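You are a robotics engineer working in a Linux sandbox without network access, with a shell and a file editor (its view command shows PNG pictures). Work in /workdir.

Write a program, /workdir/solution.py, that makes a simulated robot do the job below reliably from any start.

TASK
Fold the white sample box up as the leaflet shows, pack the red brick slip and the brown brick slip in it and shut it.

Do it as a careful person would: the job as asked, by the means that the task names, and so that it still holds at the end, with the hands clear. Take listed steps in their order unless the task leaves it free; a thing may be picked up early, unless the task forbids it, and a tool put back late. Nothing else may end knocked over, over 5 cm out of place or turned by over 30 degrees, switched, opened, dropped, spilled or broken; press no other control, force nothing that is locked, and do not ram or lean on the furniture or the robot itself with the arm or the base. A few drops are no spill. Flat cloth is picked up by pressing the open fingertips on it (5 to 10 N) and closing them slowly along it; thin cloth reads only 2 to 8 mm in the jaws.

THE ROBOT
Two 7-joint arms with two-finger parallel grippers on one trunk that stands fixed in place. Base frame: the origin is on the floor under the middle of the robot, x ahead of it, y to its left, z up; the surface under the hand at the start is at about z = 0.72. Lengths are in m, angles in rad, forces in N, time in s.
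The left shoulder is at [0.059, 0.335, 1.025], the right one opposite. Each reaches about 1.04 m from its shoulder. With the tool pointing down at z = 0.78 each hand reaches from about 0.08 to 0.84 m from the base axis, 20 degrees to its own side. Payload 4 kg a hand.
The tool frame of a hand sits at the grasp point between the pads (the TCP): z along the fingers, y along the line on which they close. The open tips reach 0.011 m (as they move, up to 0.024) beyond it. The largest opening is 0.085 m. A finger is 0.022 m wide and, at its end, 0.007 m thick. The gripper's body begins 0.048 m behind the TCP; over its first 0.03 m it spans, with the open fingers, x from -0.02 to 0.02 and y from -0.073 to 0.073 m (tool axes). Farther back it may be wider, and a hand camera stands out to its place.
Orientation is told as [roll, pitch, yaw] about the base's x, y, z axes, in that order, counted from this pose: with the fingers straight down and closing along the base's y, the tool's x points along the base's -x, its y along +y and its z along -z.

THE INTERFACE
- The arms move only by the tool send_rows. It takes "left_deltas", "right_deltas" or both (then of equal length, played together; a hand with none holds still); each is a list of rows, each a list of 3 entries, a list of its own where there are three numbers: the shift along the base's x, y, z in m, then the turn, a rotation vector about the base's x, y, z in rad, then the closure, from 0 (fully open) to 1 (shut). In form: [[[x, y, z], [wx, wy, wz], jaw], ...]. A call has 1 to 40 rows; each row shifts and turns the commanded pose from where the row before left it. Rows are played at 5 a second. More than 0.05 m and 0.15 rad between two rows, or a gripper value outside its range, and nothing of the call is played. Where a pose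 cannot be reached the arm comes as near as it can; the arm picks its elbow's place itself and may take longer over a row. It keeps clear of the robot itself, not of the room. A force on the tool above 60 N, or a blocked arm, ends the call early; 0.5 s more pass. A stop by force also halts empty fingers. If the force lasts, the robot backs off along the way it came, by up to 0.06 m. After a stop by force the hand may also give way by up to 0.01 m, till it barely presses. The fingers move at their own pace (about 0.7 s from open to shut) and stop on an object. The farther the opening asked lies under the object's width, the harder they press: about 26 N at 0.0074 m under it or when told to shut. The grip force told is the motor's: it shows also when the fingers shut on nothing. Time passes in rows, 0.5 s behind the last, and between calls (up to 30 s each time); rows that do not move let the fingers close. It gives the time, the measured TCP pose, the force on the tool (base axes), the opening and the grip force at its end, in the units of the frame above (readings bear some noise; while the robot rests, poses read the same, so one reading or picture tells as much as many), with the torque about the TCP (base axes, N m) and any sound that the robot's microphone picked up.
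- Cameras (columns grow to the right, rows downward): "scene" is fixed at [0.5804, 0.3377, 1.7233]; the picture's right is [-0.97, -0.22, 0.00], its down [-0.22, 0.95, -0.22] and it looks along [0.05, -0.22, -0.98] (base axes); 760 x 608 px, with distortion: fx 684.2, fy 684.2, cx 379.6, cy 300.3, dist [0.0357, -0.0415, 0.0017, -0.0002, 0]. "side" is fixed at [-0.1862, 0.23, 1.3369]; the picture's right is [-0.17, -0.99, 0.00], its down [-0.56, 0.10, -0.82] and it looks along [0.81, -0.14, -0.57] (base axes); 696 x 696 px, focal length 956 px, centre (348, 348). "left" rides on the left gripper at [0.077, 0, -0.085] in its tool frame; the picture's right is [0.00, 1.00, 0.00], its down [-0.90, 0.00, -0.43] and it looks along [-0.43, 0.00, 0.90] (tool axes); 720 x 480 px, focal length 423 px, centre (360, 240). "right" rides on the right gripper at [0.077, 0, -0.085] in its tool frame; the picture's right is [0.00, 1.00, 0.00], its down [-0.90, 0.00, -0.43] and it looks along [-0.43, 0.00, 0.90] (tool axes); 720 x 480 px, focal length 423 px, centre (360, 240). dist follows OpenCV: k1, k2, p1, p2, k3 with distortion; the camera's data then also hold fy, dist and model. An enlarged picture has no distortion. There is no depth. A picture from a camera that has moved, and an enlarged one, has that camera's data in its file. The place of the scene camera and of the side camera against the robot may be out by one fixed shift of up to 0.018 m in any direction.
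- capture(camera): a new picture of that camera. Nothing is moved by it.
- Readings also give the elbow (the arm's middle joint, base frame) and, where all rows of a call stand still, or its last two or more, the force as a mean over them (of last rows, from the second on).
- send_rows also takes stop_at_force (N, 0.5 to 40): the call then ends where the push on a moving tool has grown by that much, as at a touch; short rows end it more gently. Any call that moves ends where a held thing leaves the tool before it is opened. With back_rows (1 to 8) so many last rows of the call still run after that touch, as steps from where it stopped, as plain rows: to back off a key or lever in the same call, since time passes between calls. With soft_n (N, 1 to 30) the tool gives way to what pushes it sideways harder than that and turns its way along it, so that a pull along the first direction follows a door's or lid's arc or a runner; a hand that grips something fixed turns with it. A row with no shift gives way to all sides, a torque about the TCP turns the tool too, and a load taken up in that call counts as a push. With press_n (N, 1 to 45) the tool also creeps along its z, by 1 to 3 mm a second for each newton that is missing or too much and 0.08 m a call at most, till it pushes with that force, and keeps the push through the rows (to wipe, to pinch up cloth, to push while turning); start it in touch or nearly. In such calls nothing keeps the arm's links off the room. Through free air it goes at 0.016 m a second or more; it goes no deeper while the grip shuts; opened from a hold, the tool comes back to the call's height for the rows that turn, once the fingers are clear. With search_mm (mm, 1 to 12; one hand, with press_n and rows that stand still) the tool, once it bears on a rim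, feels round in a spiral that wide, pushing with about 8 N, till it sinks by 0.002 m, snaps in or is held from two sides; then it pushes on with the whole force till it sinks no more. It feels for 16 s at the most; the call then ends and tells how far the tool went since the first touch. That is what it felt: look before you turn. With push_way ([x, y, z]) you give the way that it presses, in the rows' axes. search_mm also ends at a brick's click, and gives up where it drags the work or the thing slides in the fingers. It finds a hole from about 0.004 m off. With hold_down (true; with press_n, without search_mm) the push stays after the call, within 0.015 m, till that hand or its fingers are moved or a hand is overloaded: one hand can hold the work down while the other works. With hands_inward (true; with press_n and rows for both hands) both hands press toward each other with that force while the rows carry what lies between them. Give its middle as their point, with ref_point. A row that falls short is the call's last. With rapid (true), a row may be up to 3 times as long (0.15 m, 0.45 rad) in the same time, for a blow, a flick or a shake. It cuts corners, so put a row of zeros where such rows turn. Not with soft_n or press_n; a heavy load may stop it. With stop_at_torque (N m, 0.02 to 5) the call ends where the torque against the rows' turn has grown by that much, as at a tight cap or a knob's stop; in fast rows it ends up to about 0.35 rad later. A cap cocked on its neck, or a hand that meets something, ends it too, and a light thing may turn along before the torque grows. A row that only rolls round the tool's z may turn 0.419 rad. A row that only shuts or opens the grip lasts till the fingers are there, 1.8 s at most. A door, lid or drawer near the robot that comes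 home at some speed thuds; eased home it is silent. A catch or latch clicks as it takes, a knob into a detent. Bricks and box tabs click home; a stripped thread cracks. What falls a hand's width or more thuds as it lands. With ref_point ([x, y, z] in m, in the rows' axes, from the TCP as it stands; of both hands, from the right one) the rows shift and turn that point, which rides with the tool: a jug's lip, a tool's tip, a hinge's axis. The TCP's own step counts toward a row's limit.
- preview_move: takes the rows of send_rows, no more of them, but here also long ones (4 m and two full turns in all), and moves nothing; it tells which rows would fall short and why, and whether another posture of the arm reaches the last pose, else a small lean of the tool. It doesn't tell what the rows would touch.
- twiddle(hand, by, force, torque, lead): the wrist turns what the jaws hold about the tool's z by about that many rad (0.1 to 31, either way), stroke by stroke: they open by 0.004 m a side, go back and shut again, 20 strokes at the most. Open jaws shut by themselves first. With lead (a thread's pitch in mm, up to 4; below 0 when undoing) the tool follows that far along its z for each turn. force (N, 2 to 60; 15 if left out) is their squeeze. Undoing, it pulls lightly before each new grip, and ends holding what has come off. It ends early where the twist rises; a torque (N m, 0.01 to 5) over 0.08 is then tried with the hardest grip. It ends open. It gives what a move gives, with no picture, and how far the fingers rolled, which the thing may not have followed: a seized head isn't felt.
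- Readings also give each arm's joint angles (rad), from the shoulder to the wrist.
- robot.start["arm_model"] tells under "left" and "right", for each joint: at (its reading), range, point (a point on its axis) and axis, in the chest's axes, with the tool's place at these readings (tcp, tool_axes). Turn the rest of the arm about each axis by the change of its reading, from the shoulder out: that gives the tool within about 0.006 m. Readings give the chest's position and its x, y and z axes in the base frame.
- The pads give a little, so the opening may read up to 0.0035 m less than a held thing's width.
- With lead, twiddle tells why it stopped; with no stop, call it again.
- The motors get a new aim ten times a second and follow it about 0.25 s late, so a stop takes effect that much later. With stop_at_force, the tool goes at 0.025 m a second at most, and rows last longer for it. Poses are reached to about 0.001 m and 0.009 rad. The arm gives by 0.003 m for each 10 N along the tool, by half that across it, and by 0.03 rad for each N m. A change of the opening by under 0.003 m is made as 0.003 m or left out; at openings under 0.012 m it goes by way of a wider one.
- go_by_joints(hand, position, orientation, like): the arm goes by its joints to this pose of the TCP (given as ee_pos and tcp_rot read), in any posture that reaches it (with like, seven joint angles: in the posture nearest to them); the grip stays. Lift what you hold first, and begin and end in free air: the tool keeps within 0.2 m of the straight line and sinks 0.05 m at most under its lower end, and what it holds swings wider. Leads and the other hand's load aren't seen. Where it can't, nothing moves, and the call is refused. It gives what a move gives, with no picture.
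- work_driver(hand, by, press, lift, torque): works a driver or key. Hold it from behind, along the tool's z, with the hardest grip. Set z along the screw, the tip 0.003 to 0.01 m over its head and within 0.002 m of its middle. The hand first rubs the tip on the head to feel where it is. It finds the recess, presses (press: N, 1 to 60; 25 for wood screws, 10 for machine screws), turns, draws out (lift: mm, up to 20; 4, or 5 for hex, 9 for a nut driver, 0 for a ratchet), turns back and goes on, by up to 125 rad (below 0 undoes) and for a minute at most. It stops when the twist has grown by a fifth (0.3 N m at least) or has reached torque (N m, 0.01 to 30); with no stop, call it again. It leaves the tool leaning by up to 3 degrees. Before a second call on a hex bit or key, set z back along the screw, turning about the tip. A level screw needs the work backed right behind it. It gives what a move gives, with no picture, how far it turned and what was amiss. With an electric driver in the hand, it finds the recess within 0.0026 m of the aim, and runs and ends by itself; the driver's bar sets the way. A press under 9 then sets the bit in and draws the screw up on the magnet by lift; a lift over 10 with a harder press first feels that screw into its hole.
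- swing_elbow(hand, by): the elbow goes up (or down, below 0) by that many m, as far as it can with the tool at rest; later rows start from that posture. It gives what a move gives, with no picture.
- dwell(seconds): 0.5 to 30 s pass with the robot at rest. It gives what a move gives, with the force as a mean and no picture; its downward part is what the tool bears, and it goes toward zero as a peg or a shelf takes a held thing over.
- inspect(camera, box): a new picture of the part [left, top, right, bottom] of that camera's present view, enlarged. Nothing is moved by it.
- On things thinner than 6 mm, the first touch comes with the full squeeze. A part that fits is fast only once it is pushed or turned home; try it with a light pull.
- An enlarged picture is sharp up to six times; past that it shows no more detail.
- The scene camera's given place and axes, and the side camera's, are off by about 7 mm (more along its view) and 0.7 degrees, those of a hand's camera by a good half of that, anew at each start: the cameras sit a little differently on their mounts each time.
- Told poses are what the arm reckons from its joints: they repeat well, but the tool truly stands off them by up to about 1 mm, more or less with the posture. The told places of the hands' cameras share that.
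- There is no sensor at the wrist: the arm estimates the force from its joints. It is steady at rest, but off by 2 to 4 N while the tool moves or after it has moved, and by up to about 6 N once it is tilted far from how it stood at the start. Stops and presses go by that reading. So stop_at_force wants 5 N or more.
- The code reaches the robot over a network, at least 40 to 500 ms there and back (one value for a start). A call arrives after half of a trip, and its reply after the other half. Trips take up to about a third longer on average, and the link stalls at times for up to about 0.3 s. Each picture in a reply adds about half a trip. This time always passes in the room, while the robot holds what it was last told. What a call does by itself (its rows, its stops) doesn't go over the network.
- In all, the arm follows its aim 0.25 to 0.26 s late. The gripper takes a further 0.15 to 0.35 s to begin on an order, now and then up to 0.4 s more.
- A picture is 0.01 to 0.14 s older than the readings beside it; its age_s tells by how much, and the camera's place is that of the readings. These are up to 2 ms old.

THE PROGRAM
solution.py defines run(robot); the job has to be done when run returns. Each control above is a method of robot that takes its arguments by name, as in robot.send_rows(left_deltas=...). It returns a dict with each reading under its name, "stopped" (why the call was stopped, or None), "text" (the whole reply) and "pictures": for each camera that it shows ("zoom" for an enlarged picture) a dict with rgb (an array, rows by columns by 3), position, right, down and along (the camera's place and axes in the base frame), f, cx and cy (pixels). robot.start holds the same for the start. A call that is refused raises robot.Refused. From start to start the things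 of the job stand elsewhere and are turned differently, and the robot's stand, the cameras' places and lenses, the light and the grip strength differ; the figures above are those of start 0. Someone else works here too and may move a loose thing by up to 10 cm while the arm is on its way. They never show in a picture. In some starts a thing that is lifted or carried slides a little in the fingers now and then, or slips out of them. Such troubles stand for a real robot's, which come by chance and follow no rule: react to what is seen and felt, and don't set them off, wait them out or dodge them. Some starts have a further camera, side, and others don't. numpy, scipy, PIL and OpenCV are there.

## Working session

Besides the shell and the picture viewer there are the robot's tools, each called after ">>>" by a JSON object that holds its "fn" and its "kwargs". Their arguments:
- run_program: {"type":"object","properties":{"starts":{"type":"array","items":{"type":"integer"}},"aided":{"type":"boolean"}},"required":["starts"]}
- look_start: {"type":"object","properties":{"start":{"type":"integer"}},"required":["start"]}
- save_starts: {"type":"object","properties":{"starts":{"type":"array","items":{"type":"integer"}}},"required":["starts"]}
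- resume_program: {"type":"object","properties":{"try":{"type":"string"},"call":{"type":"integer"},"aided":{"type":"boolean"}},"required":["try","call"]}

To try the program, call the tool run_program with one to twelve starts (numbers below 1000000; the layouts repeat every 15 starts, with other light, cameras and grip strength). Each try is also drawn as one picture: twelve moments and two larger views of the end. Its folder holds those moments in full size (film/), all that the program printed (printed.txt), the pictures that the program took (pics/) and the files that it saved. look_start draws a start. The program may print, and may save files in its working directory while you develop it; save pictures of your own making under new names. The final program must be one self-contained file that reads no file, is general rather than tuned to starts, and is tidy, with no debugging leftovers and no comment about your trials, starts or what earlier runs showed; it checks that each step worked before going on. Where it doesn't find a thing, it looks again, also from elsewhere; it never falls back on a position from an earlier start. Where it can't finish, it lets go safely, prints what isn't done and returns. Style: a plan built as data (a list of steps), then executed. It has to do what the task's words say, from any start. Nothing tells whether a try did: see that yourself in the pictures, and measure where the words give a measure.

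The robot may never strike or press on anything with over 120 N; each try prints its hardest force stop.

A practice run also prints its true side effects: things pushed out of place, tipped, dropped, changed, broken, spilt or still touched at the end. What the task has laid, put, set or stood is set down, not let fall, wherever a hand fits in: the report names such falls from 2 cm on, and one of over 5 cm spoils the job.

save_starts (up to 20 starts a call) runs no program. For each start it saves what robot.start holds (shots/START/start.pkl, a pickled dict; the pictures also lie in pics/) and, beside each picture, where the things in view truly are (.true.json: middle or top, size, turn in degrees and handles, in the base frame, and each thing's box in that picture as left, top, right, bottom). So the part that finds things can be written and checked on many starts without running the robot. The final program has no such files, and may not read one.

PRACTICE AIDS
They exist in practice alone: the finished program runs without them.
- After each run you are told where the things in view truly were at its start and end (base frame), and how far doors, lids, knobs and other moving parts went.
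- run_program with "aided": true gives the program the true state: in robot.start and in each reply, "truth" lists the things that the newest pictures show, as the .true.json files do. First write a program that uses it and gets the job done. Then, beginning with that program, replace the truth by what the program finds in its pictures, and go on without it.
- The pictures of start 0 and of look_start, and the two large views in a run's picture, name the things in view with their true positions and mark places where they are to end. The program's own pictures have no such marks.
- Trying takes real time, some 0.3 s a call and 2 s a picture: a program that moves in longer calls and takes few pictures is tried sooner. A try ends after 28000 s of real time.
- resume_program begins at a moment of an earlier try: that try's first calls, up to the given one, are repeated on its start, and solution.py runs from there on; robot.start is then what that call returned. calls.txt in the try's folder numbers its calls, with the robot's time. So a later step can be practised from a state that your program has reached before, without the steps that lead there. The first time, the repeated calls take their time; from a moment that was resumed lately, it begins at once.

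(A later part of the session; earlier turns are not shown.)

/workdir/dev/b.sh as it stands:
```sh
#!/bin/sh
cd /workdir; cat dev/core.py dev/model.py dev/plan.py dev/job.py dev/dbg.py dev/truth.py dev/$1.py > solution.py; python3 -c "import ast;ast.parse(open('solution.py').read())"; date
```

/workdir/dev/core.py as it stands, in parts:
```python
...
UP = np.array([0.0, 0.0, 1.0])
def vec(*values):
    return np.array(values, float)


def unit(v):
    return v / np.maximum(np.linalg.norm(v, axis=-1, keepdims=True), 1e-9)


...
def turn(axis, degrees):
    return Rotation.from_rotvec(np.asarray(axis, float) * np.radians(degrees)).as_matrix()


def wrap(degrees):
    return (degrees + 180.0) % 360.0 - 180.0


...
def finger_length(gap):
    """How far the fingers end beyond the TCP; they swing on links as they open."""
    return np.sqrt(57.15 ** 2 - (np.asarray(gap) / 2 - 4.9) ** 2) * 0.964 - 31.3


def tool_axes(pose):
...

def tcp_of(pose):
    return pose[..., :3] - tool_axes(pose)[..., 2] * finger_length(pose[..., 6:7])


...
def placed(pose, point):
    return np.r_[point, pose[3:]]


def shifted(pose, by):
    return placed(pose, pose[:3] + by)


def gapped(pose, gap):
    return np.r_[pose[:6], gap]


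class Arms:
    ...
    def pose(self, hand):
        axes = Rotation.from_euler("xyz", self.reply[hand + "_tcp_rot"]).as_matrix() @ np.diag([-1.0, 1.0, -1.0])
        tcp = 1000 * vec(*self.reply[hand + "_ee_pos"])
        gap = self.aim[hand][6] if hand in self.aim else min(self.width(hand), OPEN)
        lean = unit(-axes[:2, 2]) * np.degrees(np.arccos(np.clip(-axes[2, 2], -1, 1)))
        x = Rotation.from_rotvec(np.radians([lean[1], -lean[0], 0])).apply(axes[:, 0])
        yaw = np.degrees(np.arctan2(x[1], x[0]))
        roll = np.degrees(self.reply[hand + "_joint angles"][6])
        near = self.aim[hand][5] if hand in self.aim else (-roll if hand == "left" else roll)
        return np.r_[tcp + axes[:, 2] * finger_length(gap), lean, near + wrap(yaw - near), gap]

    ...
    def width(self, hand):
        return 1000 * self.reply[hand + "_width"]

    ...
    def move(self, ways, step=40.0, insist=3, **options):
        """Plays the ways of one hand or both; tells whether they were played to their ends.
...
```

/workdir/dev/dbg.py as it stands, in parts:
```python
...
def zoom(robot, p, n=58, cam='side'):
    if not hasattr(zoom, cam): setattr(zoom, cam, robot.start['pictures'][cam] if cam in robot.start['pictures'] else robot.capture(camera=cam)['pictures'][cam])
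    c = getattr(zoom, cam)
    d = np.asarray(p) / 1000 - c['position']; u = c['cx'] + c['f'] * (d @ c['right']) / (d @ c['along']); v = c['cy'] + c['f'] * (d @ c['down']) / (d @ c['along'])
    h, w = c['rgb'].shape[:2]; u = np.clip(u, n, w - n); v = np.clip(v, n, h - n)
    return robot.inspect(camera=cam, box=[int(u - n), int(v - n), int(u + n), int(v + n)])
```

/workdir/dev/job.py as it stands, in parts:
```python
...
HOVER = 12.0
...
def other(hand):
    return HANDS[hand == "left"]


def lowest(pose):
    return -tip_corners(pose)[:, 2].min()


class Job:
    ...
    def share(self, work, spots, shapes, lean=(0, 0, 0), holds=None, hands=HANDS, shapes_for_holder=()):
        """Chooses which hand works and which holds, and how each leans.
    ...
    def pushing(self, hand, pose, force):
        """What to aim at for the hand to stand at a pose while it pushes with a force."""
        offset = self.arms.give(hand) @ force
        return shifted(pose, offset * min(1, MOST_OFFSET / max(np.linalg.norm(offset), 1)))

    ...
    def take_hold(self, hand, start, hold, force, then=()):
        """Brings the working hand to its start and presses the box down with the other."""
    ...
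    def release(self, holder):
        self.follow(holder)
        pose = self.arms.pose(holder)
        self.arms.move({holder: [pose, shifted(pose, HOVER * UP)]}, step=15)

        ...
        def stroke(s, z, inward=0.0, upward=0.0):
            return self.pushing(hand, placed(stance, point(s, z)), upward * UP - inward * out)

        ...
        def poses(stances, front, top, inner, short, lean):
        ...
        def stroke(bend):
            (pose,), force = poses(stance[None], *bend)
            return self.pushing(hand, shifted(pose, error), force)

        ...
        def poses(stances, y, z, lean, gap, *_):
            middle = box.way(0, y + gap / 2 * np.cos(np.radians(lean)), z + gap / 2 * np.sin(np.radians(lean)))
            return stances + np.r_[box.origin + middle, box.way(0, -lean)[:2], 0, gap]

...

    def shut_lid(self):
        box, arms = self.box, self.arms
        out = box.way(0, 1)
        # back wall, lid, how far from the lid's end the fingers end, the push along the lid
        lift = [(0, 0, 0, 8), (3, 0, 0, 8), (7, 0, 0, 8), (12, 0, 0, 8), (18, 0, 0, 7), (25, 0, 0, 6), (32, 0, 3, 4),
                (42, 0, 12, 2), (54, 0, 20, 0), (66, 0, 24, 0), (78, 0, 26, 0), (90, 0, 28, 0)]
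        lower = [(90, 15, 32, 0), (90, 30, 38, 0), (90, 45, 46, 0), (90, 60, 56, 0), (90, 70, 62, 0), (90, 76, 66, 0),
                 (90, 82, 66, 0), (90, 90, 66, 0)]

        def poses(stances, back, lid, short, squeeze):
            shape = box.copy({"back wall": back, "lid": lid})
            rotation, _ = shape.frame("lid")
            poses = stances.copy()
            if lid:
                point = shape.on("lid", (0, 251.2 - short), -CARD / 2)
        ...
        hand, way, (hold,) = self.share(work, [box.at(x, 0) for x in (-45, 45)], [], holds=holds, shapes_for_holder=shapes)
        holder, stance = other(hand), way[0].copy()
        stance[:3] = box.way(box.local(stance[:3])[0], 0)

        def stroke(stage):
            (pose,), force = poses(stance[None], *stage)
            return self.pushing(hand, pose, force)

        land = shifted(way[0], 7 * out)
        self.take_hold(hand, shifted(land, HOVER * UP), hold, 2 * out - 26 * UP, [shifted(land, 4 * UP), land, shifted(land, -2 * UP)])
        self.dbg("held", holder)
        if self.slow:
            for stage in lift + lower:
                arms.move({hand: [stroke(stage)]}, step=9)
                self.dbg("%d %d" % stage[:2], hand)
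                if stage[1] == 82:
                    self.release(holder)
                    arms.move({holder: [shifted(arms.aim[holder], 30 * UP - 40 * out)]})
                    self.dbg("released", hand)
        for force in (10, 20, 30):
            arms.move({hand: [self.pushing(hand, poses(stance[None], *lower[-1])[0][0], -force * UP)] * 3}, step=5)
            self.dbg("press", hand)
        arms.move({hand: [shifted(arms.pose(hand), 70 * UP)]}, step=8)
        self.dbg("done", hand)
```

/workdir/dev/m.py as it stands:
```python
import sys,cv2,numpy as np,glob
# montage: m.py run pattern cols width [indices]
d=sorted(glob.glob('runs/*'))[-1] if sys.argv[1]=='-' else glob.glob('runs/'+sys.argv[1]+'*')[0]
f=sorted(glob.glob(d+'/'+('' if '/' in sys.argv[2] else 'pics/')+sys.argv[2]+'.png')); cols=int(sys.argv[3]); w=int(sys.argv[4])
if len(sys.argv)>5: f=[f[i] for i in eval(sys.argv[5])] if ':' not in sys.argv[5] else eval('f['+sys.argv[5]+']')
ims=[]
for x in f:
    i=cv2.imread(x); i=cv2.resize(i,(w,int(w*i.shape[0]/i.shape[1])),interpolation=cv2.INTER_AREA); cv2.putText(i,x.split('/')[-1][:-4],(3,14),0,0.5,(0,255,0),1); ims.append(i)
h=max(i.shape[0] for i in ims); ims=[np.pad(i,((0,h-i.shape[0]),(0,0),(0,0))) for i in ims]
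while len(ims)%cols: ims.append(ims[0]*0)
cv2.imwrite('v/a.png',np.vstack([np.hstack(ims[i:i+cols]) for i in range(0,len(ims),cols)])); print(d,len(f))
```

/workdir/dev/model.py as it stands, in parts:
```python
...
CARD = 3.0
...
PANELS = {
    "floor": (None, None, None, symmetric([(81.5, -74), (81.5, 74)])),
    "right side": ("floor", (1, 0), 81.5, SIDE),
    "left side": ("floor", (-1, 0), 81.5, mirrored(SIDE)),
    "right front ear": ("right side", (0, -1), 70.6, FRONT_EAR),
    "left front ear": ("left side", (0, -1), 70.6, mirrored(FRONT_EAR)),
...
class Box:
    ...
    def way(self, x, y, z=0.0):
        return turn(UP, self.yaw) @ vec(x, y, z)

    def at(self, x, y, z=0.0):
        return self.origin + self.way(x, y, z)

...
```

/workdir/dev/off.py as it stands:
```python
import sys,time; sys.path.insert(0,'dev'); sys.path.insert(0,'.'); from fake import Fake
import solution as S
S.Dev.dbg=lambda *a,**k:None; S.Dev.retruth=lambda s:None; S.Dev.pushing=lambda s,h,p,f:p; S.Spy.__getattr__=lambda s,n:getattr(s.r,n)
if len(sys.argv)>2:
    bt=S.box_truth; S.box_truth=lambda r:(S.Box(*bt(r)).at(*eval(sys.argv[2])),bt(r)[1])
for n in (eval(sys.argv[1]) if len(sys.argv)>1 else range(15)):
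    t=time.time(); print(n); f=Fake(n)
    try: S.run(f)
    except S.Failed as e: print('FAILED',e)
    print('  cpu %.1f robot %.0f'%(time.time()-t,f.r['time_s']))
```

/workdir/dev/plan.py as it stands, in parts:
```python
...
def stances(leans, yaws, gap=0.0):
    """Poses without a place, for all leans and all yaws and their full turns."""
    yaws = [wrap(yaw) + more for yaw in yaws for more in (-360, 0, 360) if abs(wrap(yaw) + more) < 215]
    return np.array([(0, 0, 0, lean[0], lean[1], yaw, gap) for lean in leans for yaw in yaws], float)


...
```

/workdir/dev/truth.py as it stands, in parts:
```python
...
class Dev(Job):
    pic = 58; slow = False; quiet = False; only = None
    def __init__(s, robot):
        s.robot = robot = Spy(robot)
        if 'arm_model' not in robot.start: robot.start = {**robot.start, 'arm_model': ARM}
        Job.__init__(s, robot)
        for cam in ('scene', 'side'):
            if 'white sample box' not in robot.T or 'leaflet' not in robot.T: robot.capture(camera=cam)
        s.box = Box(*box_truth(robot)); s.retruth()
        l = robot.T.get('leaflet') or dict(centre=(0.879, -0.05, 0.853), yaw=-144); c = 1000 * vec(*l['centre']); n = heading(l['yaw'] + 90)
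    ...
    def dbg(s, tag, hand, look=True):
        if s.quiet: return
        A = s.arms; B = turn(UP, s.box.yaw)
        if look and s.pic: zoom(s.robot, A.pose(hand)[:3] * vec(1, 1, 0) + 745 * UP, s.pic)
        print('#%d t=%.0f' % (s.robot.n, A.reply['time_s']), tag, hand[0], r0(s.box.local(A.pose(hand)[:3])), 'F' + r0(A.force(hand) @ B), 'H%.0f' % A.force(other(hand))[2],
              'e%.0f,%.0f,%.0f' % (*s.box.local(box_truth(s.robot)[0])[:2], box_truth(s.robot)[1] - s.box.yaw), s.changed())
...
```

>>> {"fn": "resume_program", "kwargs": {"try": "047_start0", "call": 150, "aided": true}}

```text
start 0: the program ran to its end; ended at 327 s after 57 calls; force stops 0; side effects: none; picture: runs/048_start0/film.png
truly, at the start (base frame, m): white sample box middle [0.588, 0.101, 0.721], turned -33.0 degrees; red brick slip middle [0.321, 0.01, 0.73], turned -124.0 degrees; white sample box inside top [0.589, 0.103, 0.723], turned -33.0 degrees; brown brick slip middle [0.49, -0.16, 0.73], turned 125.0 degrees; white sample box inner wall middle [0.512, -0.016, 0.721], turned to 0.0 degrees (shut 90.0, open 0.0); white sample box wall top middle [0.525, 0.003, 0.721], turned to 0.0 degrees (shut 90.0, open 0.0); white sample box right front ear middle [0.621, -0.033, 0.721], turned to 0.0 degrees (shut 90.0, open 0.0); white sample box front wall middle [0.537, 0.022, 0.721], turned to -0.0 degrees (shut 90.0, open 0.0); white sample box left front ear middle [0.452, 0.076, 0.721], turned to 0.0 degrees (shut 90.0, open 0.0); white sample box right side middle [0.673, 0.046, 0.721], turned to 0.0 degrees (shut 90.0, open 0.0); white sample box left back ear middle [0.554, 0.234, 0.721], turned to 0.0 degrees (shut 90.0, open 0.0); white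 sample box left side middle [0.503, 0.156, 0.721], turned to 0.0 degrees (shut 90.0, open 0.0); white sample box left lid wing middle [0.612, 0.306, 0.721], turned to 0.0 degrees (shut 90.0, open 0.0); white sample box back wall middle [0.639, 0.18, 0.721], turned to -0.0 degrees (shut 90.0, open 0.0); leaflet middle [0.879, -0.05, 0.853], turned -144.0 degrees; white sample box lid middle [0.687, 0.254, 0.721], turned to 0.0 degrees (shut 90.0, open 0.0)
truly, at the end (base frame, m): white sample box middle [0.51, -0.029, 0.721], turned -34.0 degrees; red brick slip middle [0.479, -0.005, 0.733], turned -125.0 degrees; white sample box inside top [0.511, -0.028, 0.723], turned -34.0 degrees; brown brick slip middle [0.538, -0.041, 0.733], turned 56.0 degrees; white sample box wall top middle [0.47, -0.088, 0.761], turned to 76.4 degrees (shut 90.0, open 0.0); white sample box front wall middle [0.468, -0.09, 0.741], turned to 89.4 degrees (shut 90.0, open 0.0); white sample box inner wall middle [0.472, -0.084, 0.743], turned to 102.3 degrees (shut 90.0, open 0.0); white sample box left side middle [0.442, 0.017, 0.741], turned to 88.3 degrees (shut 90.0, open 0.0); white sample box left back ear middle [0.501, 0.064, 0.741], turned to 87.6 degrees (shut 90.0, open 0.0); white sample box left front ear middle [0.422, -0.055, 0.742], turned to 89.5 degrees (shut 90.0, open 0.0); white sample box back wall middle [0.563, 0.049, 0.721], turned to 0.0 degrees (shut 90.0, open 0.0); white sample box right back ear middle [0.601, -0.002, 0.741], turned to 84.4 degrees (shut 90.0, open 0.0); white sample box right side middle [0.578, -0.075, 0.741], turned to 88.4 degrees (shut 90.0, open 0.0); white sample box left lid wing middle [0.543, 0.155, 0.767], turned to 91.0 degrees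 (shut 90.0, open 0.0); white sample box lid middle [0.608, 0.115, 0.753], turned to 27.0 degrees (shut 90.0, open 0.0); white sample box right lid wing middle [0.669, 0.069, 0.767], turned to 93.2 degrees (shut 90.0, open 0.0)
truly, parts that move: white sample box inner wall turns from 90 (shut) to 0 (open) degrees: 0 at the start, 0 to 102.3 on the way, 102.3 at the end; white sample box wall top turns from 90 (shut) to 0 (open) degrees: 0 at the start, 0 to 76.5 on the way, 76.4 at the end; white sample box right front ear turns from 90 (shut) to 0 (open) degrees: 0 at the start, 0 to 90.1 on the way, 89.5 at the end; white sample box front wall turns from 90 (shut) to 0 (open) degrees: -0 at the start, -0 to 90.7 on the way, 89.4 at the end; white sample box left front ear turns from 90 (shut) to 0 (open) degrees: 0 at the start, 0 to 90.2 on the way, 89.5 at the end; white sample box right side turns from 90 (shut) to 0 (open) degrees: 0 at the start, 0 to 88.5 on the way, 88.4 at the end; white sample box left back ear turns from 90 (shut) to 0 (open) degrees: 0 at the start, 0 to 87.6 on the way, 87.6 at the end; white sample box left side turns from 90 (shut) to 0 (open) degrees: 0 at the start, 0 to 88.3 on the way, 88.3 at the end
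  share left [-20.0, 263.7, -0.2] [0.6, 0.8, 55.0, 0.0] hold [45.0, -78.9, 44.0] [0.8, -12.8, -125.0, 0.0] room 40.8
#6 t=294 held r [45,-79,42] F[1,-1,23] H4 e0,-0,0 fw=90 iw=102 lbe=88 lf=92 lfe=90 llw=91 ls=88 rbe=84 rfe=90 rlw=93 rs=88 wt=76
#8 t=295 0 0 l [-20,263,1] F[-2,10,1] H22 e0,-0,0 lf=93
#10 t=296 3 0 l [-21,263,8] F[-3,7,-1] H23 e-0,-1,1 fw=91 lid=2
#12 t=297 7 0 l [-21,261,21] F[-4,6,-1] H22 e-0,-1,1 lid=5
#14 t=298 12 0 l [-21,258,36] F[-2,7,1] H23 e-0,-1,1 lid=8
#16 t=299 18 0 l [-21,253,55] F[-3,6,0] H23 e-0,-1,1 lid=11
#18 t=300 25 0 l [-21,245,75] F[-3,4,0] H22 e-0,-1,1 lid=14
#20 t=302 32 0 l [-21,235,91] F[-2,3,1] H22 e-0,-1,1 lid=21
#22 t=303 42 0 l [-20,218,108] F[-2,4,1] H22 e-0,-1,1 lid=34
#24 t=304 54 0 l [-20,190,127] F[-2,3,1] H22 e-0,-1,1 lid=53
#26 t=306 66 0 l [-20,158,141] F[0,1,0] H23 e-0,-1,1 lid=66
#28 t=307 78 0 l [-21,122,151] F[-1,0,-1] H22 e-0,-1,1 lf=92 lid=27
#30 t=309 90 0 l [-20,85,153] F[-1,1,-0] H22 e-0,-1,1 
#32 t=310 90 15 l [-21,57,143] F[-2,0,1] H22 e-0,-1,1 
#34 t=312 90 30 l [-21,34,128] F[-2,1,-0] H23 e-0,-1,1 
#36 t=313 90 45 l [-21,19,106] F[-1,0,-0] H22 e-0,-1,1 
#38 t=314 90 60 l [-21,13,82] F[-1,1,-1] H23 e-0,-1,1 
#40 t=315 90 70 l [-21,14,67] F[-1,-1,1] H23 e-0,-1,1 
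#42 t=316 90 76 l [-21,15,58] F[-2,0,0] H22 e-0,-1,1 
#44 t=317 90 82 l [-22,14,50] F[-2,0,-0] H23 e-0,-1,1 
#47 t=319 released l [-21,14,51] F[-1,0,-0] H0 e-0,-1,1 fw=89
#49 t=320 90 90 l [-21,14,40] F[-1,0,0] H0 e-0,-1,1 
#51 t=322 press l [-23,13,36] F[-1,1,2] H0 e-0,-1,1 
#53 t=323 press l [-26,13,30] F[-1,1,2] H0 e-0,-1,1 
#55 t=324 press l [-29,13,23] F[0,0,2] H0 e-0,-1,1 
#57 t=327 done l [-28,13,94] F[-1,0,-0] H0 e-0,-1,1
```

```bash
cd /workdir; python3 dev/m.py - '*zoom' 5 380 "[1,3,4,5,6,7,8,9,10,11]"
```

```text
runs/048_start0 10
```

View /workdir/v/a.png

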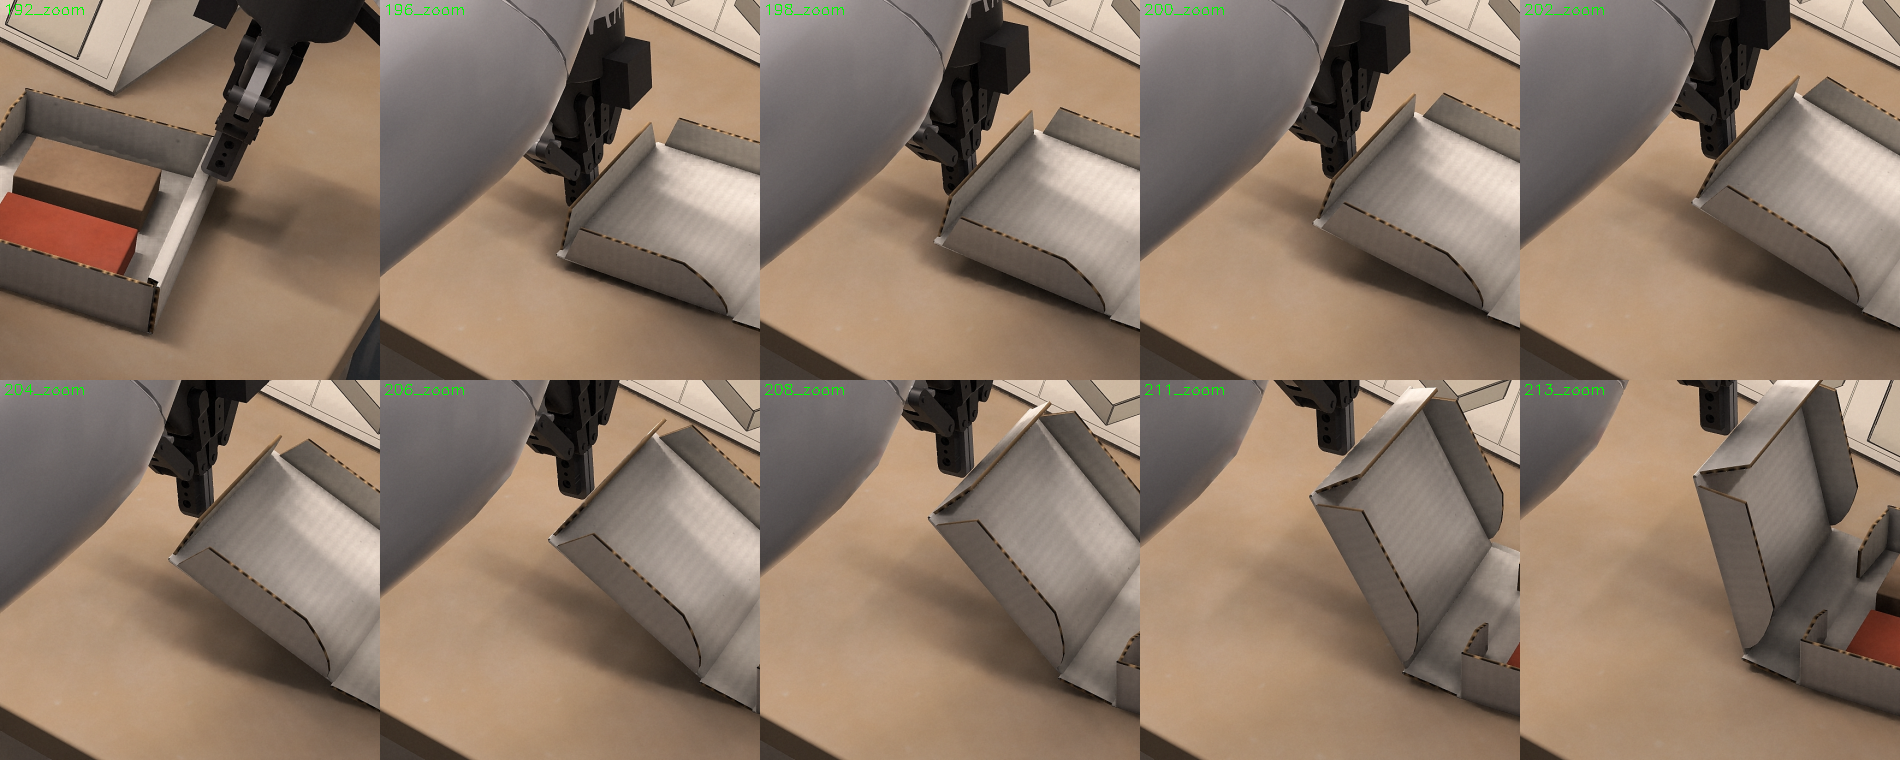

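```bash
cd /workdir; python3 - <<'E'
c=open('dev/core.py').read()
c=c.replace('''def tcp_of(pose):''','''def pose_of(point, axes, near, gap):
    """The pose with these tool axes whose yaw is the nearest to a given one."""
    lean = unit(-axes[:2, 2]) * np.degrees(np.arccos(np.clip(-axes[2, 2], -1, 1)))
    x = Rotation.from_rotvec(np.radians([lean[1], -lean[0], 0])).apply(axes[:, 0])
    return np.r_[point, lean, near + wrap(np.degrees(np.arctan2(x[1], x[0])) - near), gap]


def swung(pose, centre, rotation):
    return pose_of(centre + rotation @ (pose[:3] - centre), rotation @ tool_axes(pose), pose[5], pose[6])


def tcp_of(pose):''')
a=c.index("        lean = unit(-axes[:2, 2]) * np.degrees(np.arccos(np.clip(-axes[2, 2], -1, 1)))\n        x = Rotation")
b=c.index("        roll = np.degrees")
c=c[:a]+c[b:]
c=c.replace("return np.r_[tcp + axes[:, 2] * finger_length(gap), lean, near + wrap(yaw - near), gap]","return pose_of(tcp + axes[:, 2] * finger_length(gap), axes, near, gap)")
open('dev/core.py','w').write(c)
p=open('dev/job.py').read()
p=p.replace('''    def shut_lid(self):''','''    def crease_back(self):
        """Pinches the lid's flap and lifts the lid by it, straight, so that the crease behind the floor gives."""
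        box, arms = self.box, self.arms

        def lifted(grip, angle):
            return swung(shifted(grip, box.way(0, angle / 60)), box.at(0, 74, CARD / 2), turn(box.way(1, 0), angle))

        grips = np.vstack([stances([box.way(lean, -3) for lean in range(-24, 25, 8)], (box.yaw, box.yaw + 180))
                           + np.r_[box.at(x, 250.7, 7), 0, 0, 0, 0] for x in (-20, 0, 20)])
        grips[:, 2] += [lowest(grip) for grip in grips]
        work = np.array([[lifted(grip, angle) for angle in (0, 24, 48)] for grip in grips])
        hand, (grip, *_), (hold,) = self.share(work, [box.at(x, y, 23) for x in (-32, 30) for y in (-10, 15)], [box])
        self.take_hold(hand, shifted(gapped(grip, 24), 34 * UP), hold, -22 * UP, [shifted(gapped(grip, 24), 17 * UP)] + [gapped(grip, 24)] * 2)
        arms.move({hand: [grip] * 3})
        self.dbg("pinched w=%.1f" % arms.width(hand), hand)
        for angle in (12, 24, 36, 48, 15):
            arms.move({hand: [lifted(grip, angle)]}, step=12)
            self.dbg("lifted %d" % angle, hand)
        free = gapped(lifted(grip, 15), 30)
        arms.move({hand: [free] * 3 + [shifted(free, -45 * tool_axes(free)[:, 2])]}, step=15)
        self.release(other(hand))
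        box.angles["back wall"] = 15
        self.dbg("done", hand)

    def shut_lid(self):''')
a=p.index("        lift = [(0, 0, 0, 8)"); b=p.index("        lower = [")
p=p[:a]+"""        lift = [(15, 0, 30, 0), (15, 0, 30, 6), (23, 0, 30, 5), (32, 0, 30, 4), (42, 0, 30, 3), (54, 0, 30, 2), (66, 0, 30, 1), (78, 0, 30, 0), (90, 0, 30, 0)]
"""+p[b:]
p=p.replace("""        land = shifted(way[0], 7 * out)
        self.take_hold(hand, shifted(land, HOVER * UP), hold, 2 * out - 26 * UP, [shifted(land, 4 * UP), land, shifted(land, -2 * UP)])
""","""        land = shifted(way[0], 14 * out)
        self.take_hold(hand, land, hold, 2 * out - 26 * UP)
""")
open('dev/job.py','w').write(p)
t=open('dev/truth.py').read()
t=t.replace("zoom(s.robot, A.pose(hand)[:3] * vec(1, 1, 0) + 745 * UP, s.pic)","zoom(s.robot, A.pose(hand)[:3] * vec(1, 1, 0) + 745 * UP if s.at is None else s.box.at(*s.at), s.pic)").replace("pic = 58;","at = None; pic = 58;")
open('dev/truth.py','w').write(t)
E
cat > dev/e9.py <<'E'
def run(robot):
    J = Dev(robot); J.pic = 150; J.slow = True; J.GUIDE = -68; J.at = (0, 110, 50)
    J.box.angles.update({k: 90 for k in PANELS if k not in ('floor', 'back wall', 'lid')})
    J.crease_back()
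    J.at = (0, 20, 50); J.pic = 125
    J.shut_lid()
E
dev/b.sh e9; python3 dev/off.py "[0]" "(20,-140)"
```

```text
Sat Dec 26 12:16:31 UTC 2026
0
  share left [-20.0, 250.7, 11.8] [-21.8, 10.6, -33.0, 0.0] hold [30.0, -10.0, 27.9] [-0.0, -22.0, 120.0, 0.0] room 38.1
  share left [-20.0, 258.0, 16.1] [0.5, 0.8, 57.0, 0.0] hold [45.0, -78.7, 44.5] [2.5, -25.5, 57.0, 0.0] room 40.4
  cpu 0.7 robot 61
```

>>> {"fn": "resume_program", "kwargs": {"try": "047_start0", "call": 150, "aided": true}}

```text
start 0: the program ran to its end; ended at 348 s after 68 calls; force stops 0; side effects: samples lid is still touched; picture: runs/049_start0/film.png
truly, at the start (base frame, m): white sample box middle [0.588, 0.101, 0.721], turned -33.0 degrees; red brick slip middle [0.321, 0.01, 0.73], turned -124.0 degrees; white sample box inside top [0.589, 0.103, 0.723], turned -33.0 degrees; brown brick slip middle [0.49, -0.16, 0.73], turned 125.0 degrees; white sample box inner wall middle [0.512, -0.016, 0.721], turned to 0.0 degrees (shut 90.0, open 0.0); white sample box wall top middle [0.525, 0.003, 0.721], turned to 0.0 degrees (shut 90.0, open 0.0); white sample box right front ear middle [0.621, -0.033, 0.721], turned to 0.0 degrees (shut 90.0, open 0.0); white sample box front wall middle [0.537, 0.022, 0.721], turned to -0.0 degrees (shut 90.0, open 0.0); white sample box left front ear middle [0.452, 0.076, 0.721], turned to 0.0 degrees (shut 90.0, open 0.0); white sample box right side middle [0.673, 0.046, 0.721], turned to 0.0 degrees (shut 90.0, open 0.0); white sample box left back ear middle [0.554, 0.234, 0.721], turned to 0.0 degrees (shut 90.0, open 0.0); white sample box left side middle [0.503, 0.156, 0.721], turned to 0.0 degrees (shut 90.0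, open 0.0); white sample box left lid wing middle [0.612, 0.306, 0.721], turned to 0.0 degrees (shut 90.0, open 0.0); white sample box back wall middle [0.639, 0.18, 0.721], turned to -0.0 degrees (shut 90.0, open 0.0); leaflet middle [0.879, -0.05, 0.853], turned -144.0 degrees; white sample box lid middle [0.687, 0.254, 0.721], turned to 0.0 degrees (shut 90.0, open 0.0)
truly, at the end (base frame, m): white sample box middle [0.509, -0.03, 0.721], turned -35.0 degrees; red brick slip middle [0.478, -0.006, 0.733], turned -125.0 degrees; white sample box inside top [0.51, -0.028, 0.723], turned -35.0 degrees; brown brick slip middle [0.536, -0.042, 0.733], turned 56.0 degrees; white sample box lid flap middle [0.498, -0.044, 0.851], turned to 87.2 degrees (shut 90.0, open 0.0); white sample box lid middle [0.531, 0.004, 0.81], turned to 61.3 degrees (shut 90.0, open 0.0); white sample box left lid wing middle [0.461, 0.037, 0.802], turned to 90.8 degrees (shut 90.0, open 0.0); white sample box wall top middle [0.468, -0.088, 0.761], turned to 82.7 degrees (shut 90.0, open 0.0); white sample box front wall middle [0.466, -0.091, 0.741], turned to 89.2 degrees (shut 90.0, open 0.0); white sample box inner wall middle [0.47, -0.085, 0.742], turned to 96.2 degrees (shut 90.0, open 0.0); white sample box right lid wing middle [0.587, -0.05, 0.802], turned to 92.9 degrees (shut 90.0, open 0.0); white sample box left back ear middle [0.5, 0.063, 0.741], turned to 87.9 degrees (shut 90.0, open 0.0); white sample box back wall middle [0.554, 0.037, 0.74], turned to 71.0 degrees (shut 90.0, open 0.0); white sample box left side middle [0.441, 0.017, 0.741], turned to 88.3 degrees (shut 90.0, open 0.0); white sample box left front ear middle [0.421, -0.055, 0.742], turned to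 89.5 degrees (shut 90.0, open 0.0); white sample box right side middle [0.576, -0.076, 0.741], turned to 88.4 degrees (shut 90.0, open 0.0)
truly, parts that move: white sample box inner wall turns from 90 (shut) to 0 (open) degrees: 0 at the start, 0 to 102.3 on the way, 96.2 at the end; white sample box wall top turns from 90 (shut) to 0 (open) degrees: 0 at the start, 0 to 83.6 on the way, 82.7 at the end; white sample box right front ear turns from 90 (shut) to 0 (open) degrees: 0 at the start, 0 to 0 on the way, 0 at the end; white sample box front wall turns from 90 (shut) to 0 (open) degrees: -0 at the start, -0 to 90 on the way, 89.2 at the end; white sample box left front ear turns from 90 (shut) to 0 (open) degrees: 0 at the start, 0 to 89.8 on the way, 89.5 at the end; white sample box right side turns from 90 (shut) to 0 (open) degrees: 0 at the start, 0 to 88.4 on the way, 88.4 at the end; white sample box left back ear turns from 90 (shut) to 0 (open) degrees: 0 at the start, 0 to 90.1 on the way, 87.9 at the end; white sample box left side turns from 90 (shut) to 0 (open) degrees: 0 at the start, 0 to 88.3 on the way, 88.3 at the end
  share left [-20.0, 250.7, 8.9] [-8.3, 2.1, -35.0, 0.0] hold [30.0, -10.0, 27.9] [11.0, -19.1, -30.0, 0.0] room 37.8
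#7 t=296 pinched w=3.3 l [-20,251,9] F[-2,1,-1] H24 e-1,0,0 fw=89 iw=102 lbe=88 lf=93 lfe=90 llw=91 ls=88 rbe=84 rlw=93 rs=88 wt=76
#9 t=298 lifted 12 l [-20,245,46] F[2,1,-2] H24 e-1,0,0 bw=7 lf=91 lid=6
#11 t=299 lifted 24 l [-20,232,79] F[1,0,-2] H24 e-1,0,0 bw=14 lf=90 lid=12
#13 t=301 lifted 36 l [-20,212,111] F[1,-1,-3] H24 e-1,0,0 bw=26 lid=13
#15 t=302 lifted 48 l [-20,186,138] F[2,-3,-4] H24 e-1,0,1 bw=39 lid=12
#17 t=305 lifted 15 l [-21,243,55] F[-4,-1,-1] H24 e-1,0,1 bw=14 lf=92 lid=0
#20 t=309 done l [-26,230,96] F[-1,-1,-1] H-0 e-0,0,1 bw=13
  share left [-20.0, 258.0, 16.1] [0.6, 0.8, 55.0, 0.0] hold [45.0, -78.9, 44.0] [0.8, -12.8, -125.0, 0.0] room 40.8
#23 t=316 held r [45,-79,42] F[0,1,22] H0 e1,-1,1 fw=90
#25 t=316 15 0 l [-19,258,18] F[-2,2,-1] H22 e1,-1,1 
#27 t=317 15 0 l [-20,258,17] F[-2,7,1] H23 e1,-1,1 
#29 t=319 23 0 l [-20,250,41] F[-2,7,1] H23 e-0,-1,1 bw=18 lid=3
#31 t=320 32 0 l [-20,238,66] F[-2,5,1] H23 e0,-2,1 bw=25 lid=7
#33 t=322 42 0 l [-20,216,90] F[-3,1,1] H23 e0,-2,1 bw=34 lid=10
#35 t=324 54 0 l [-20,190,114] F[-1,1,0] H23 e0,-2,1 bw=44 lid=12
#37 t=326 66 0 l [-20,157,133] F[0,0,-1] H22 e0,-2,1 bw=57 lid=11 rbe=86
#39 t=327 78 0 l [-20,123,146] F[0,0,-1] H23 e0,-2,1 bw=70 lid=10 rbe=87
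#41 t=329 90 0 l [-20,85,149] F[-2,2,-0] H23 e0,-2,1 bw=83 lbe=89
#43 t=330 90 15 l [-20,57,142] F[-1,2,-0] H22 e0,-2,1 bw=91 lbe=90 lid=14
#45 t=332 90 30 l [-20,34,126] F[-1,1,0] H23 e0,-2,1 lid=30
#47 t=333 90 45 l [-20,20,105] F[-1,1,1] H23 e0,-2,1 lid=44
#49 t=334 90 60 l [-21,14,81] F[-1,0,2] H23 e0,-2,1 lid=60
#51 t=335 90 70 l [-21,13,65] F[-2,0,2] H23 e0,-2,1 lid=71
#53 t=336 90 76 l [-20,15,58] F[-2,-1,4] H22 e0,-2,1 bw=90 lid=77
#55 t=337 90 82 l [-21,15,57] F[-7,1,17] H22 e0,-2,1 wt=77
#58 t=339 released l [-20,16,57] F[-7,1,17] H0 e0,-1,1 fw=89 rbe=90 wt=78
#60 t=340 90 90 l [-20,16,57] F[-13,3,33] H0 e0,-1,1 lf=91
#62 t=342 press l [-20,19,57] F[-13,6,38] H0 e1,-0,1 bw=85 lbe=89 lf=85 lid=82 rbe=89
#64 t=343 press l [-20,19,56] F[-10,6,47] H0 e2,-1,0 iw=101 wt=79
#66 t=344 press l [-19,19,56] F[-9,6,55] H0 e2,-1,0 iw=97 wt=84
#68 t=348 done l [-19,19,126] F[-2,-1,-1] H-0 e-0,-2,0 bw=71 iw=96 lbe=88 lf=87 lid=61 wt=83
```

```bash
cd /workdir; grep -n "^17[01] \|^169 " runs/049_start0/calls.txt; python3 - <<'E'
p=open('dev/job.py').read()
p=p.replace("""            for stage in lift + lower:
""","""            arms.move({hand: [stroke(stage) for stage in lift + lower[:3]]}, step=12)
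            for stage in lower[3:]:
""").replace("for force in (10, 20, 30):\n            arms.move({hand: [self.pushing(hand, poses(stance[None], *lower","for force in (8, 16):\n            arms.move({hand: [self.pushing(hand, poses(stance[None], *lower")
open('dev/job.py','w').write(p)
E
cat > dev/e9.py <<'E'
def run(robot):
    J = Dev(robot); J.pic = 150; J.slow = True; J.GUIDE = -63
    J.box.angles.update({k: 90 for k in PANELS if k not in ('floor', 'back wall', 'lid')})
    J.at = (0, 0, 40); J.pic = 110
    J.shut_lid()
    J.robot.dwell(seconds=5); J.dbg('end', 'left')
E
dev/b.sh e9
```

```text
169:169 309.0 s send_rows
170:170 309.0 s inspect
171:171 314.1 s send_rows
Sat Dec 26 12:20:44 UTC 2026
```

>>> {"fn": "resume_program", "kwargs": {"try": "049_start0", "call": 170, "aided": true}}

```text
start 0: the program ran to its end; ended at 343 s after 28 calls; force stops 0; side effects: samples lid is still touched; picture: runs/050_start0/film.png
truly, at the start (base frame, m): white sample box middle [0.588, 0.101, 0.721], turned -33.0 degrees; red brick slip middle [0.321, 0.01, 0.73], turned -124.0 degrees; white sample box inside top [0.589, 0.103, 0.723], turned -33.0 degrees; brown brick slip middle [0.49, -0.16, 0.73], turned 125.0 degrees; white sample box inner wall middle [0.512, -0.016, 0.721], turned to 0.0 degrees (shut 90.0, open 0.0); white sample box wall top middle [0.525, 0.003, 0.721], turned to 0.0 degrees (shut 90.0, open 0.0); white sample box right front ear middle [0.621, -0.033, 0.721], turned to 0.0 degrees (shut 90.0, open 0.0); white sample box front wall middle [0.537, 0.022, 0.721], turned to -0.0 degrees (shut 90.0, open 0.0); white sample box left front ear middle [0.452, 0.076, 0.721], turned to 0.0 degrees (shut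 90.0, open 0.0); white sample box right side middle [0.673, 0.046, 0.721], turned to 0.0 degrees (shut 90.0, open 0.0); white sample box left back ear middle [0.554, 0.234, 0.721], turned to 0.0 degrees (shut 90.0, open 0.0); white sample box left side middle [0.503, 0.156, 0.721], turned to 0.0 degrees (shut 90.0, open 0.0); white sample box left lid wing middle [0.612, 0.306, 0.721], turned to 0.0 degrees (shut 90.0, open 0.0); white sample box back wall middle [0.639, 0.18, 0.721], turned to -0.0 degrees (shut 90.0, open 0.0); leaflet middle [0.879, -0.05, 0.853], turned -144.0 degrees; white sample box lid middle [0.687, 0.254, 0.721], turned to 0.0 degrees (shut 90.0, open 0.0)
truly, at the end (base frame, m): white sample box middle [0.51, -0.028, 0.721], turned -34.0 degrees; red brick slip middle [0.48, -0.004, 0.733], turned -124.0 degrees; white sample box inside top [0.511, -0.027, 0.723], turned -34.0 degrees; brown brick slip middle [0.538, -0.04, 0.733], turned 56.0 degrees; white sample box lid flap middle [0.493, -0.054, 0.837], turned to 92.5 degrees (shut 90.0, open 0.0); white sample box lid middle [0.528, -0.002, 0.804], turned to 63.9 degrees (shut 90.0, open 0.0); white sample box left lid wing middle [0.458, 0.031, 0.795], turned to 90.7 degrees (shut 90.0, open 0.0); white sample box wall top middle [0.47, -0.087, 0.761], turned to 76.3 degrees (shut 90.0, open 0.0); white sample box front wall middle [0.469, -0.09, 0.741], turned to 89.4 degrees (shut 90.0, open 0.0); white sample box inner wall middle [0.473, -0.084, 0.743], turned to 102.4 degrees (shut 90.0, open 0.0); white sample box right lid wing middle [0.584, -0.055, 0.795], turned to 92.7 degrees (shut 90.0, open 0.0); white sample box left side middle [0.442, 0.018, 0.741], turned to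 89.3 degrees (shut 90.0, open 0.0); white sample box left back ear middle [0.501, 0.064, 0.741], turned to 88.3 degrees (shut 90.0, open 0.0); white sample box back wall middle [0.554, 0.037, 0.741], turned to 75.7 degrees (shut 90.0, open 0.0); white sample box left front ear middle [0.423, -0.055, 0.741], turned to 89.5 degrees (shut 90.0, open 0.0); white sample box right back ear middle [0.599, -0.002, 0.741], turned to 88.3 degrees (shut 90.0, open 0.0)
truly, parts that move: white sample box inner wall turns from 90 (shut) to 0 (open) degrees: 0 at the start, 0 to 102.4 on the way, 102.4 at the end; white sample box wall top turns from 90 (shut) to 0 (open) degrees: 0 at the start, 0 to 76.4 on the way, 76.3 at the end; white sample box right front ear turns from 90 (shut) to 0 (open) degrees: 0 at the start, 0 to 0 on the way, 0 at the end; white sample box front wall turns from 90 (shut) to 0 (open) degrees: -0 at the start, -0 to 89.5 on the way, 89.4 at the end; white sample box left front ear turns from 90 (shut) to 0 (open) degrees: 0 at the start, 0 to 89.5 on the way, 89.5 at the end; white sample box right side turns from 90 (shut) to 0 (open) degrees: 0 at the start, 0 to 88.4 on the way, 88.4 at the end; white sample box left back ear turns from 90 (shut) to 0 (open) degrees: 0 at the start, 0 to 90.3 on the way, 88.3 at the end; white sample box left side turns from 90 (shut) to 0 (open) degrees: 0 at the start, 0 to 89.3 on the way, 89.3 at the end
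  share left [-20.0, 258.0, 16.1] [0.6, 0.8, 56.0, 0.0] hold [45.0, -73.5, 45.4] [-4.6, -21.1, -124.0, 0.0] room 47.4
#6 t=316 held r [45,-74,43] F[3,1,23] H0 e-2,-0,0 bw=13 fw=89 iw=102 lbe=88 lf=92 lfe=90 llw=91 ls=88 rbe=84 rlw=93 rs=88 wt=76
#9 t=325 90 60 l [-22,13,82] F[-2,1,2] H24 e-2,-1,0 bw=91 fw=90 lbe=90 lid=60
#11 t=326 90 70 l [-22,14,68] F[0,0,2] H24 e-2,-1,0 lid=69
#13 t=327 90 76 l [-21,15,58] F[-1,0,3] H24 e-2,-1,0 bw=90 fw=89 lf=102 lid=77
#15 t=328 90 82 l [-21,14,53] F[0,0,4] H24 e-2,-1,0 lf=104 lid=81
#18 t=330 released l [-21,14,51] F[-1,0,2] H-0 e-2,-0,0 bw=91 lf=95 lid=82 rbe=90
#20 t=331 90 90 l [-21,14,43] F[-1,0,4] H-0 e-2,-0,0 lf=92 lid=89 ls=89
#22 t=332 press l [-21,14,40] F[2,0,4] H-0 e-2,-0,0 lid=92
#24 t=334 press l [-21,14,40] F[2,0,10] H-0 e-2,-0,0 
#26 t=337 done l [-22,14,110] F[-1,0,1] H-1 e-2,-0,0 bw=76 lbe=88 lid=64 rbe=88
#28 t=337 end l [-22,14,110] F[-1,0,1] H-1 e-2,-0,0
```

```bash
cd /workdir; python3 dev/m.py - '*zoom' 4 470 "[3,4,5,6,7,8,9,10]"; cat runs/050_start0/calls.txt | tail -14
```

```text
runs/050_start0 8
185 327.8 s inspect
186 328.8 s send_rows
187 329.9 s send_rows
188 329.9 s inspect
189 330.9 s send_rows
190 331.0 s inspect
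191 332.2 s send_rows
192 332.2 s inspect
193 333.7 s send_rows
194 333.7 s inspect
195 337.1 s send_rows
196 337.1 s inspect
197 342.7 s dwell
198 342.8 s inspect
```

View /workdir/v/a.png

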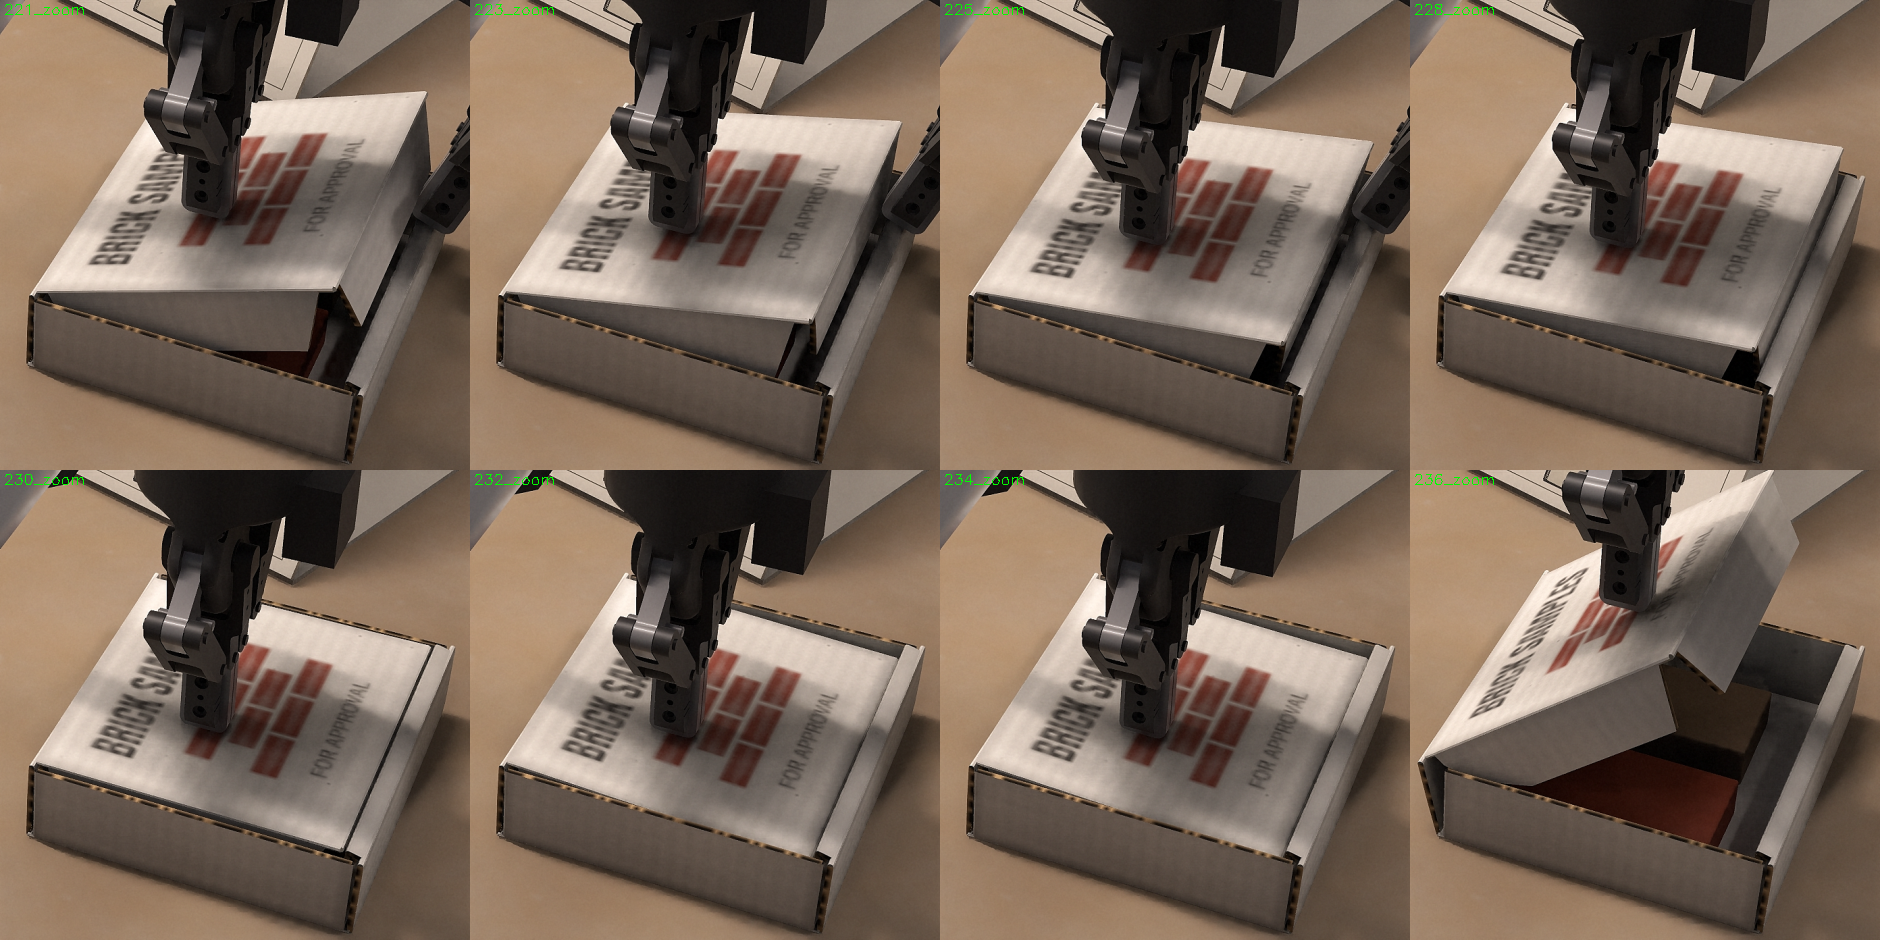

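```bash
cd /workdir; cat > dev/e10.py <<'E'
def run(robot):
    J = Dev(robot); J.at = (0, 0, 40); J.pic = 110; A = J.arms; h = 'left'; b = J.box
    p = A.pose(h)
    for x, y in ((-20, -50), (-60, -30)):
        q = placed(p, b.at(x, y, 42)); A.move({h: [q]}, step=10)
        for f in (15, 35):
            A.move({h: [J.pushing(h, shifted(q, -4 * UP), -f * UP)] * 4}, step=5); J.dbg('press', h)
        A.move({h: [q]}, step=10)
    for z in (48, 56, 70):
        A.move({h: [placed(p, b.at(-60, -30, z))]}, step=5); J.dbg('up', h)
E
dev/b.sh e10
```

```text
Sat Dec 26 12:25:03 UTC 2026
```

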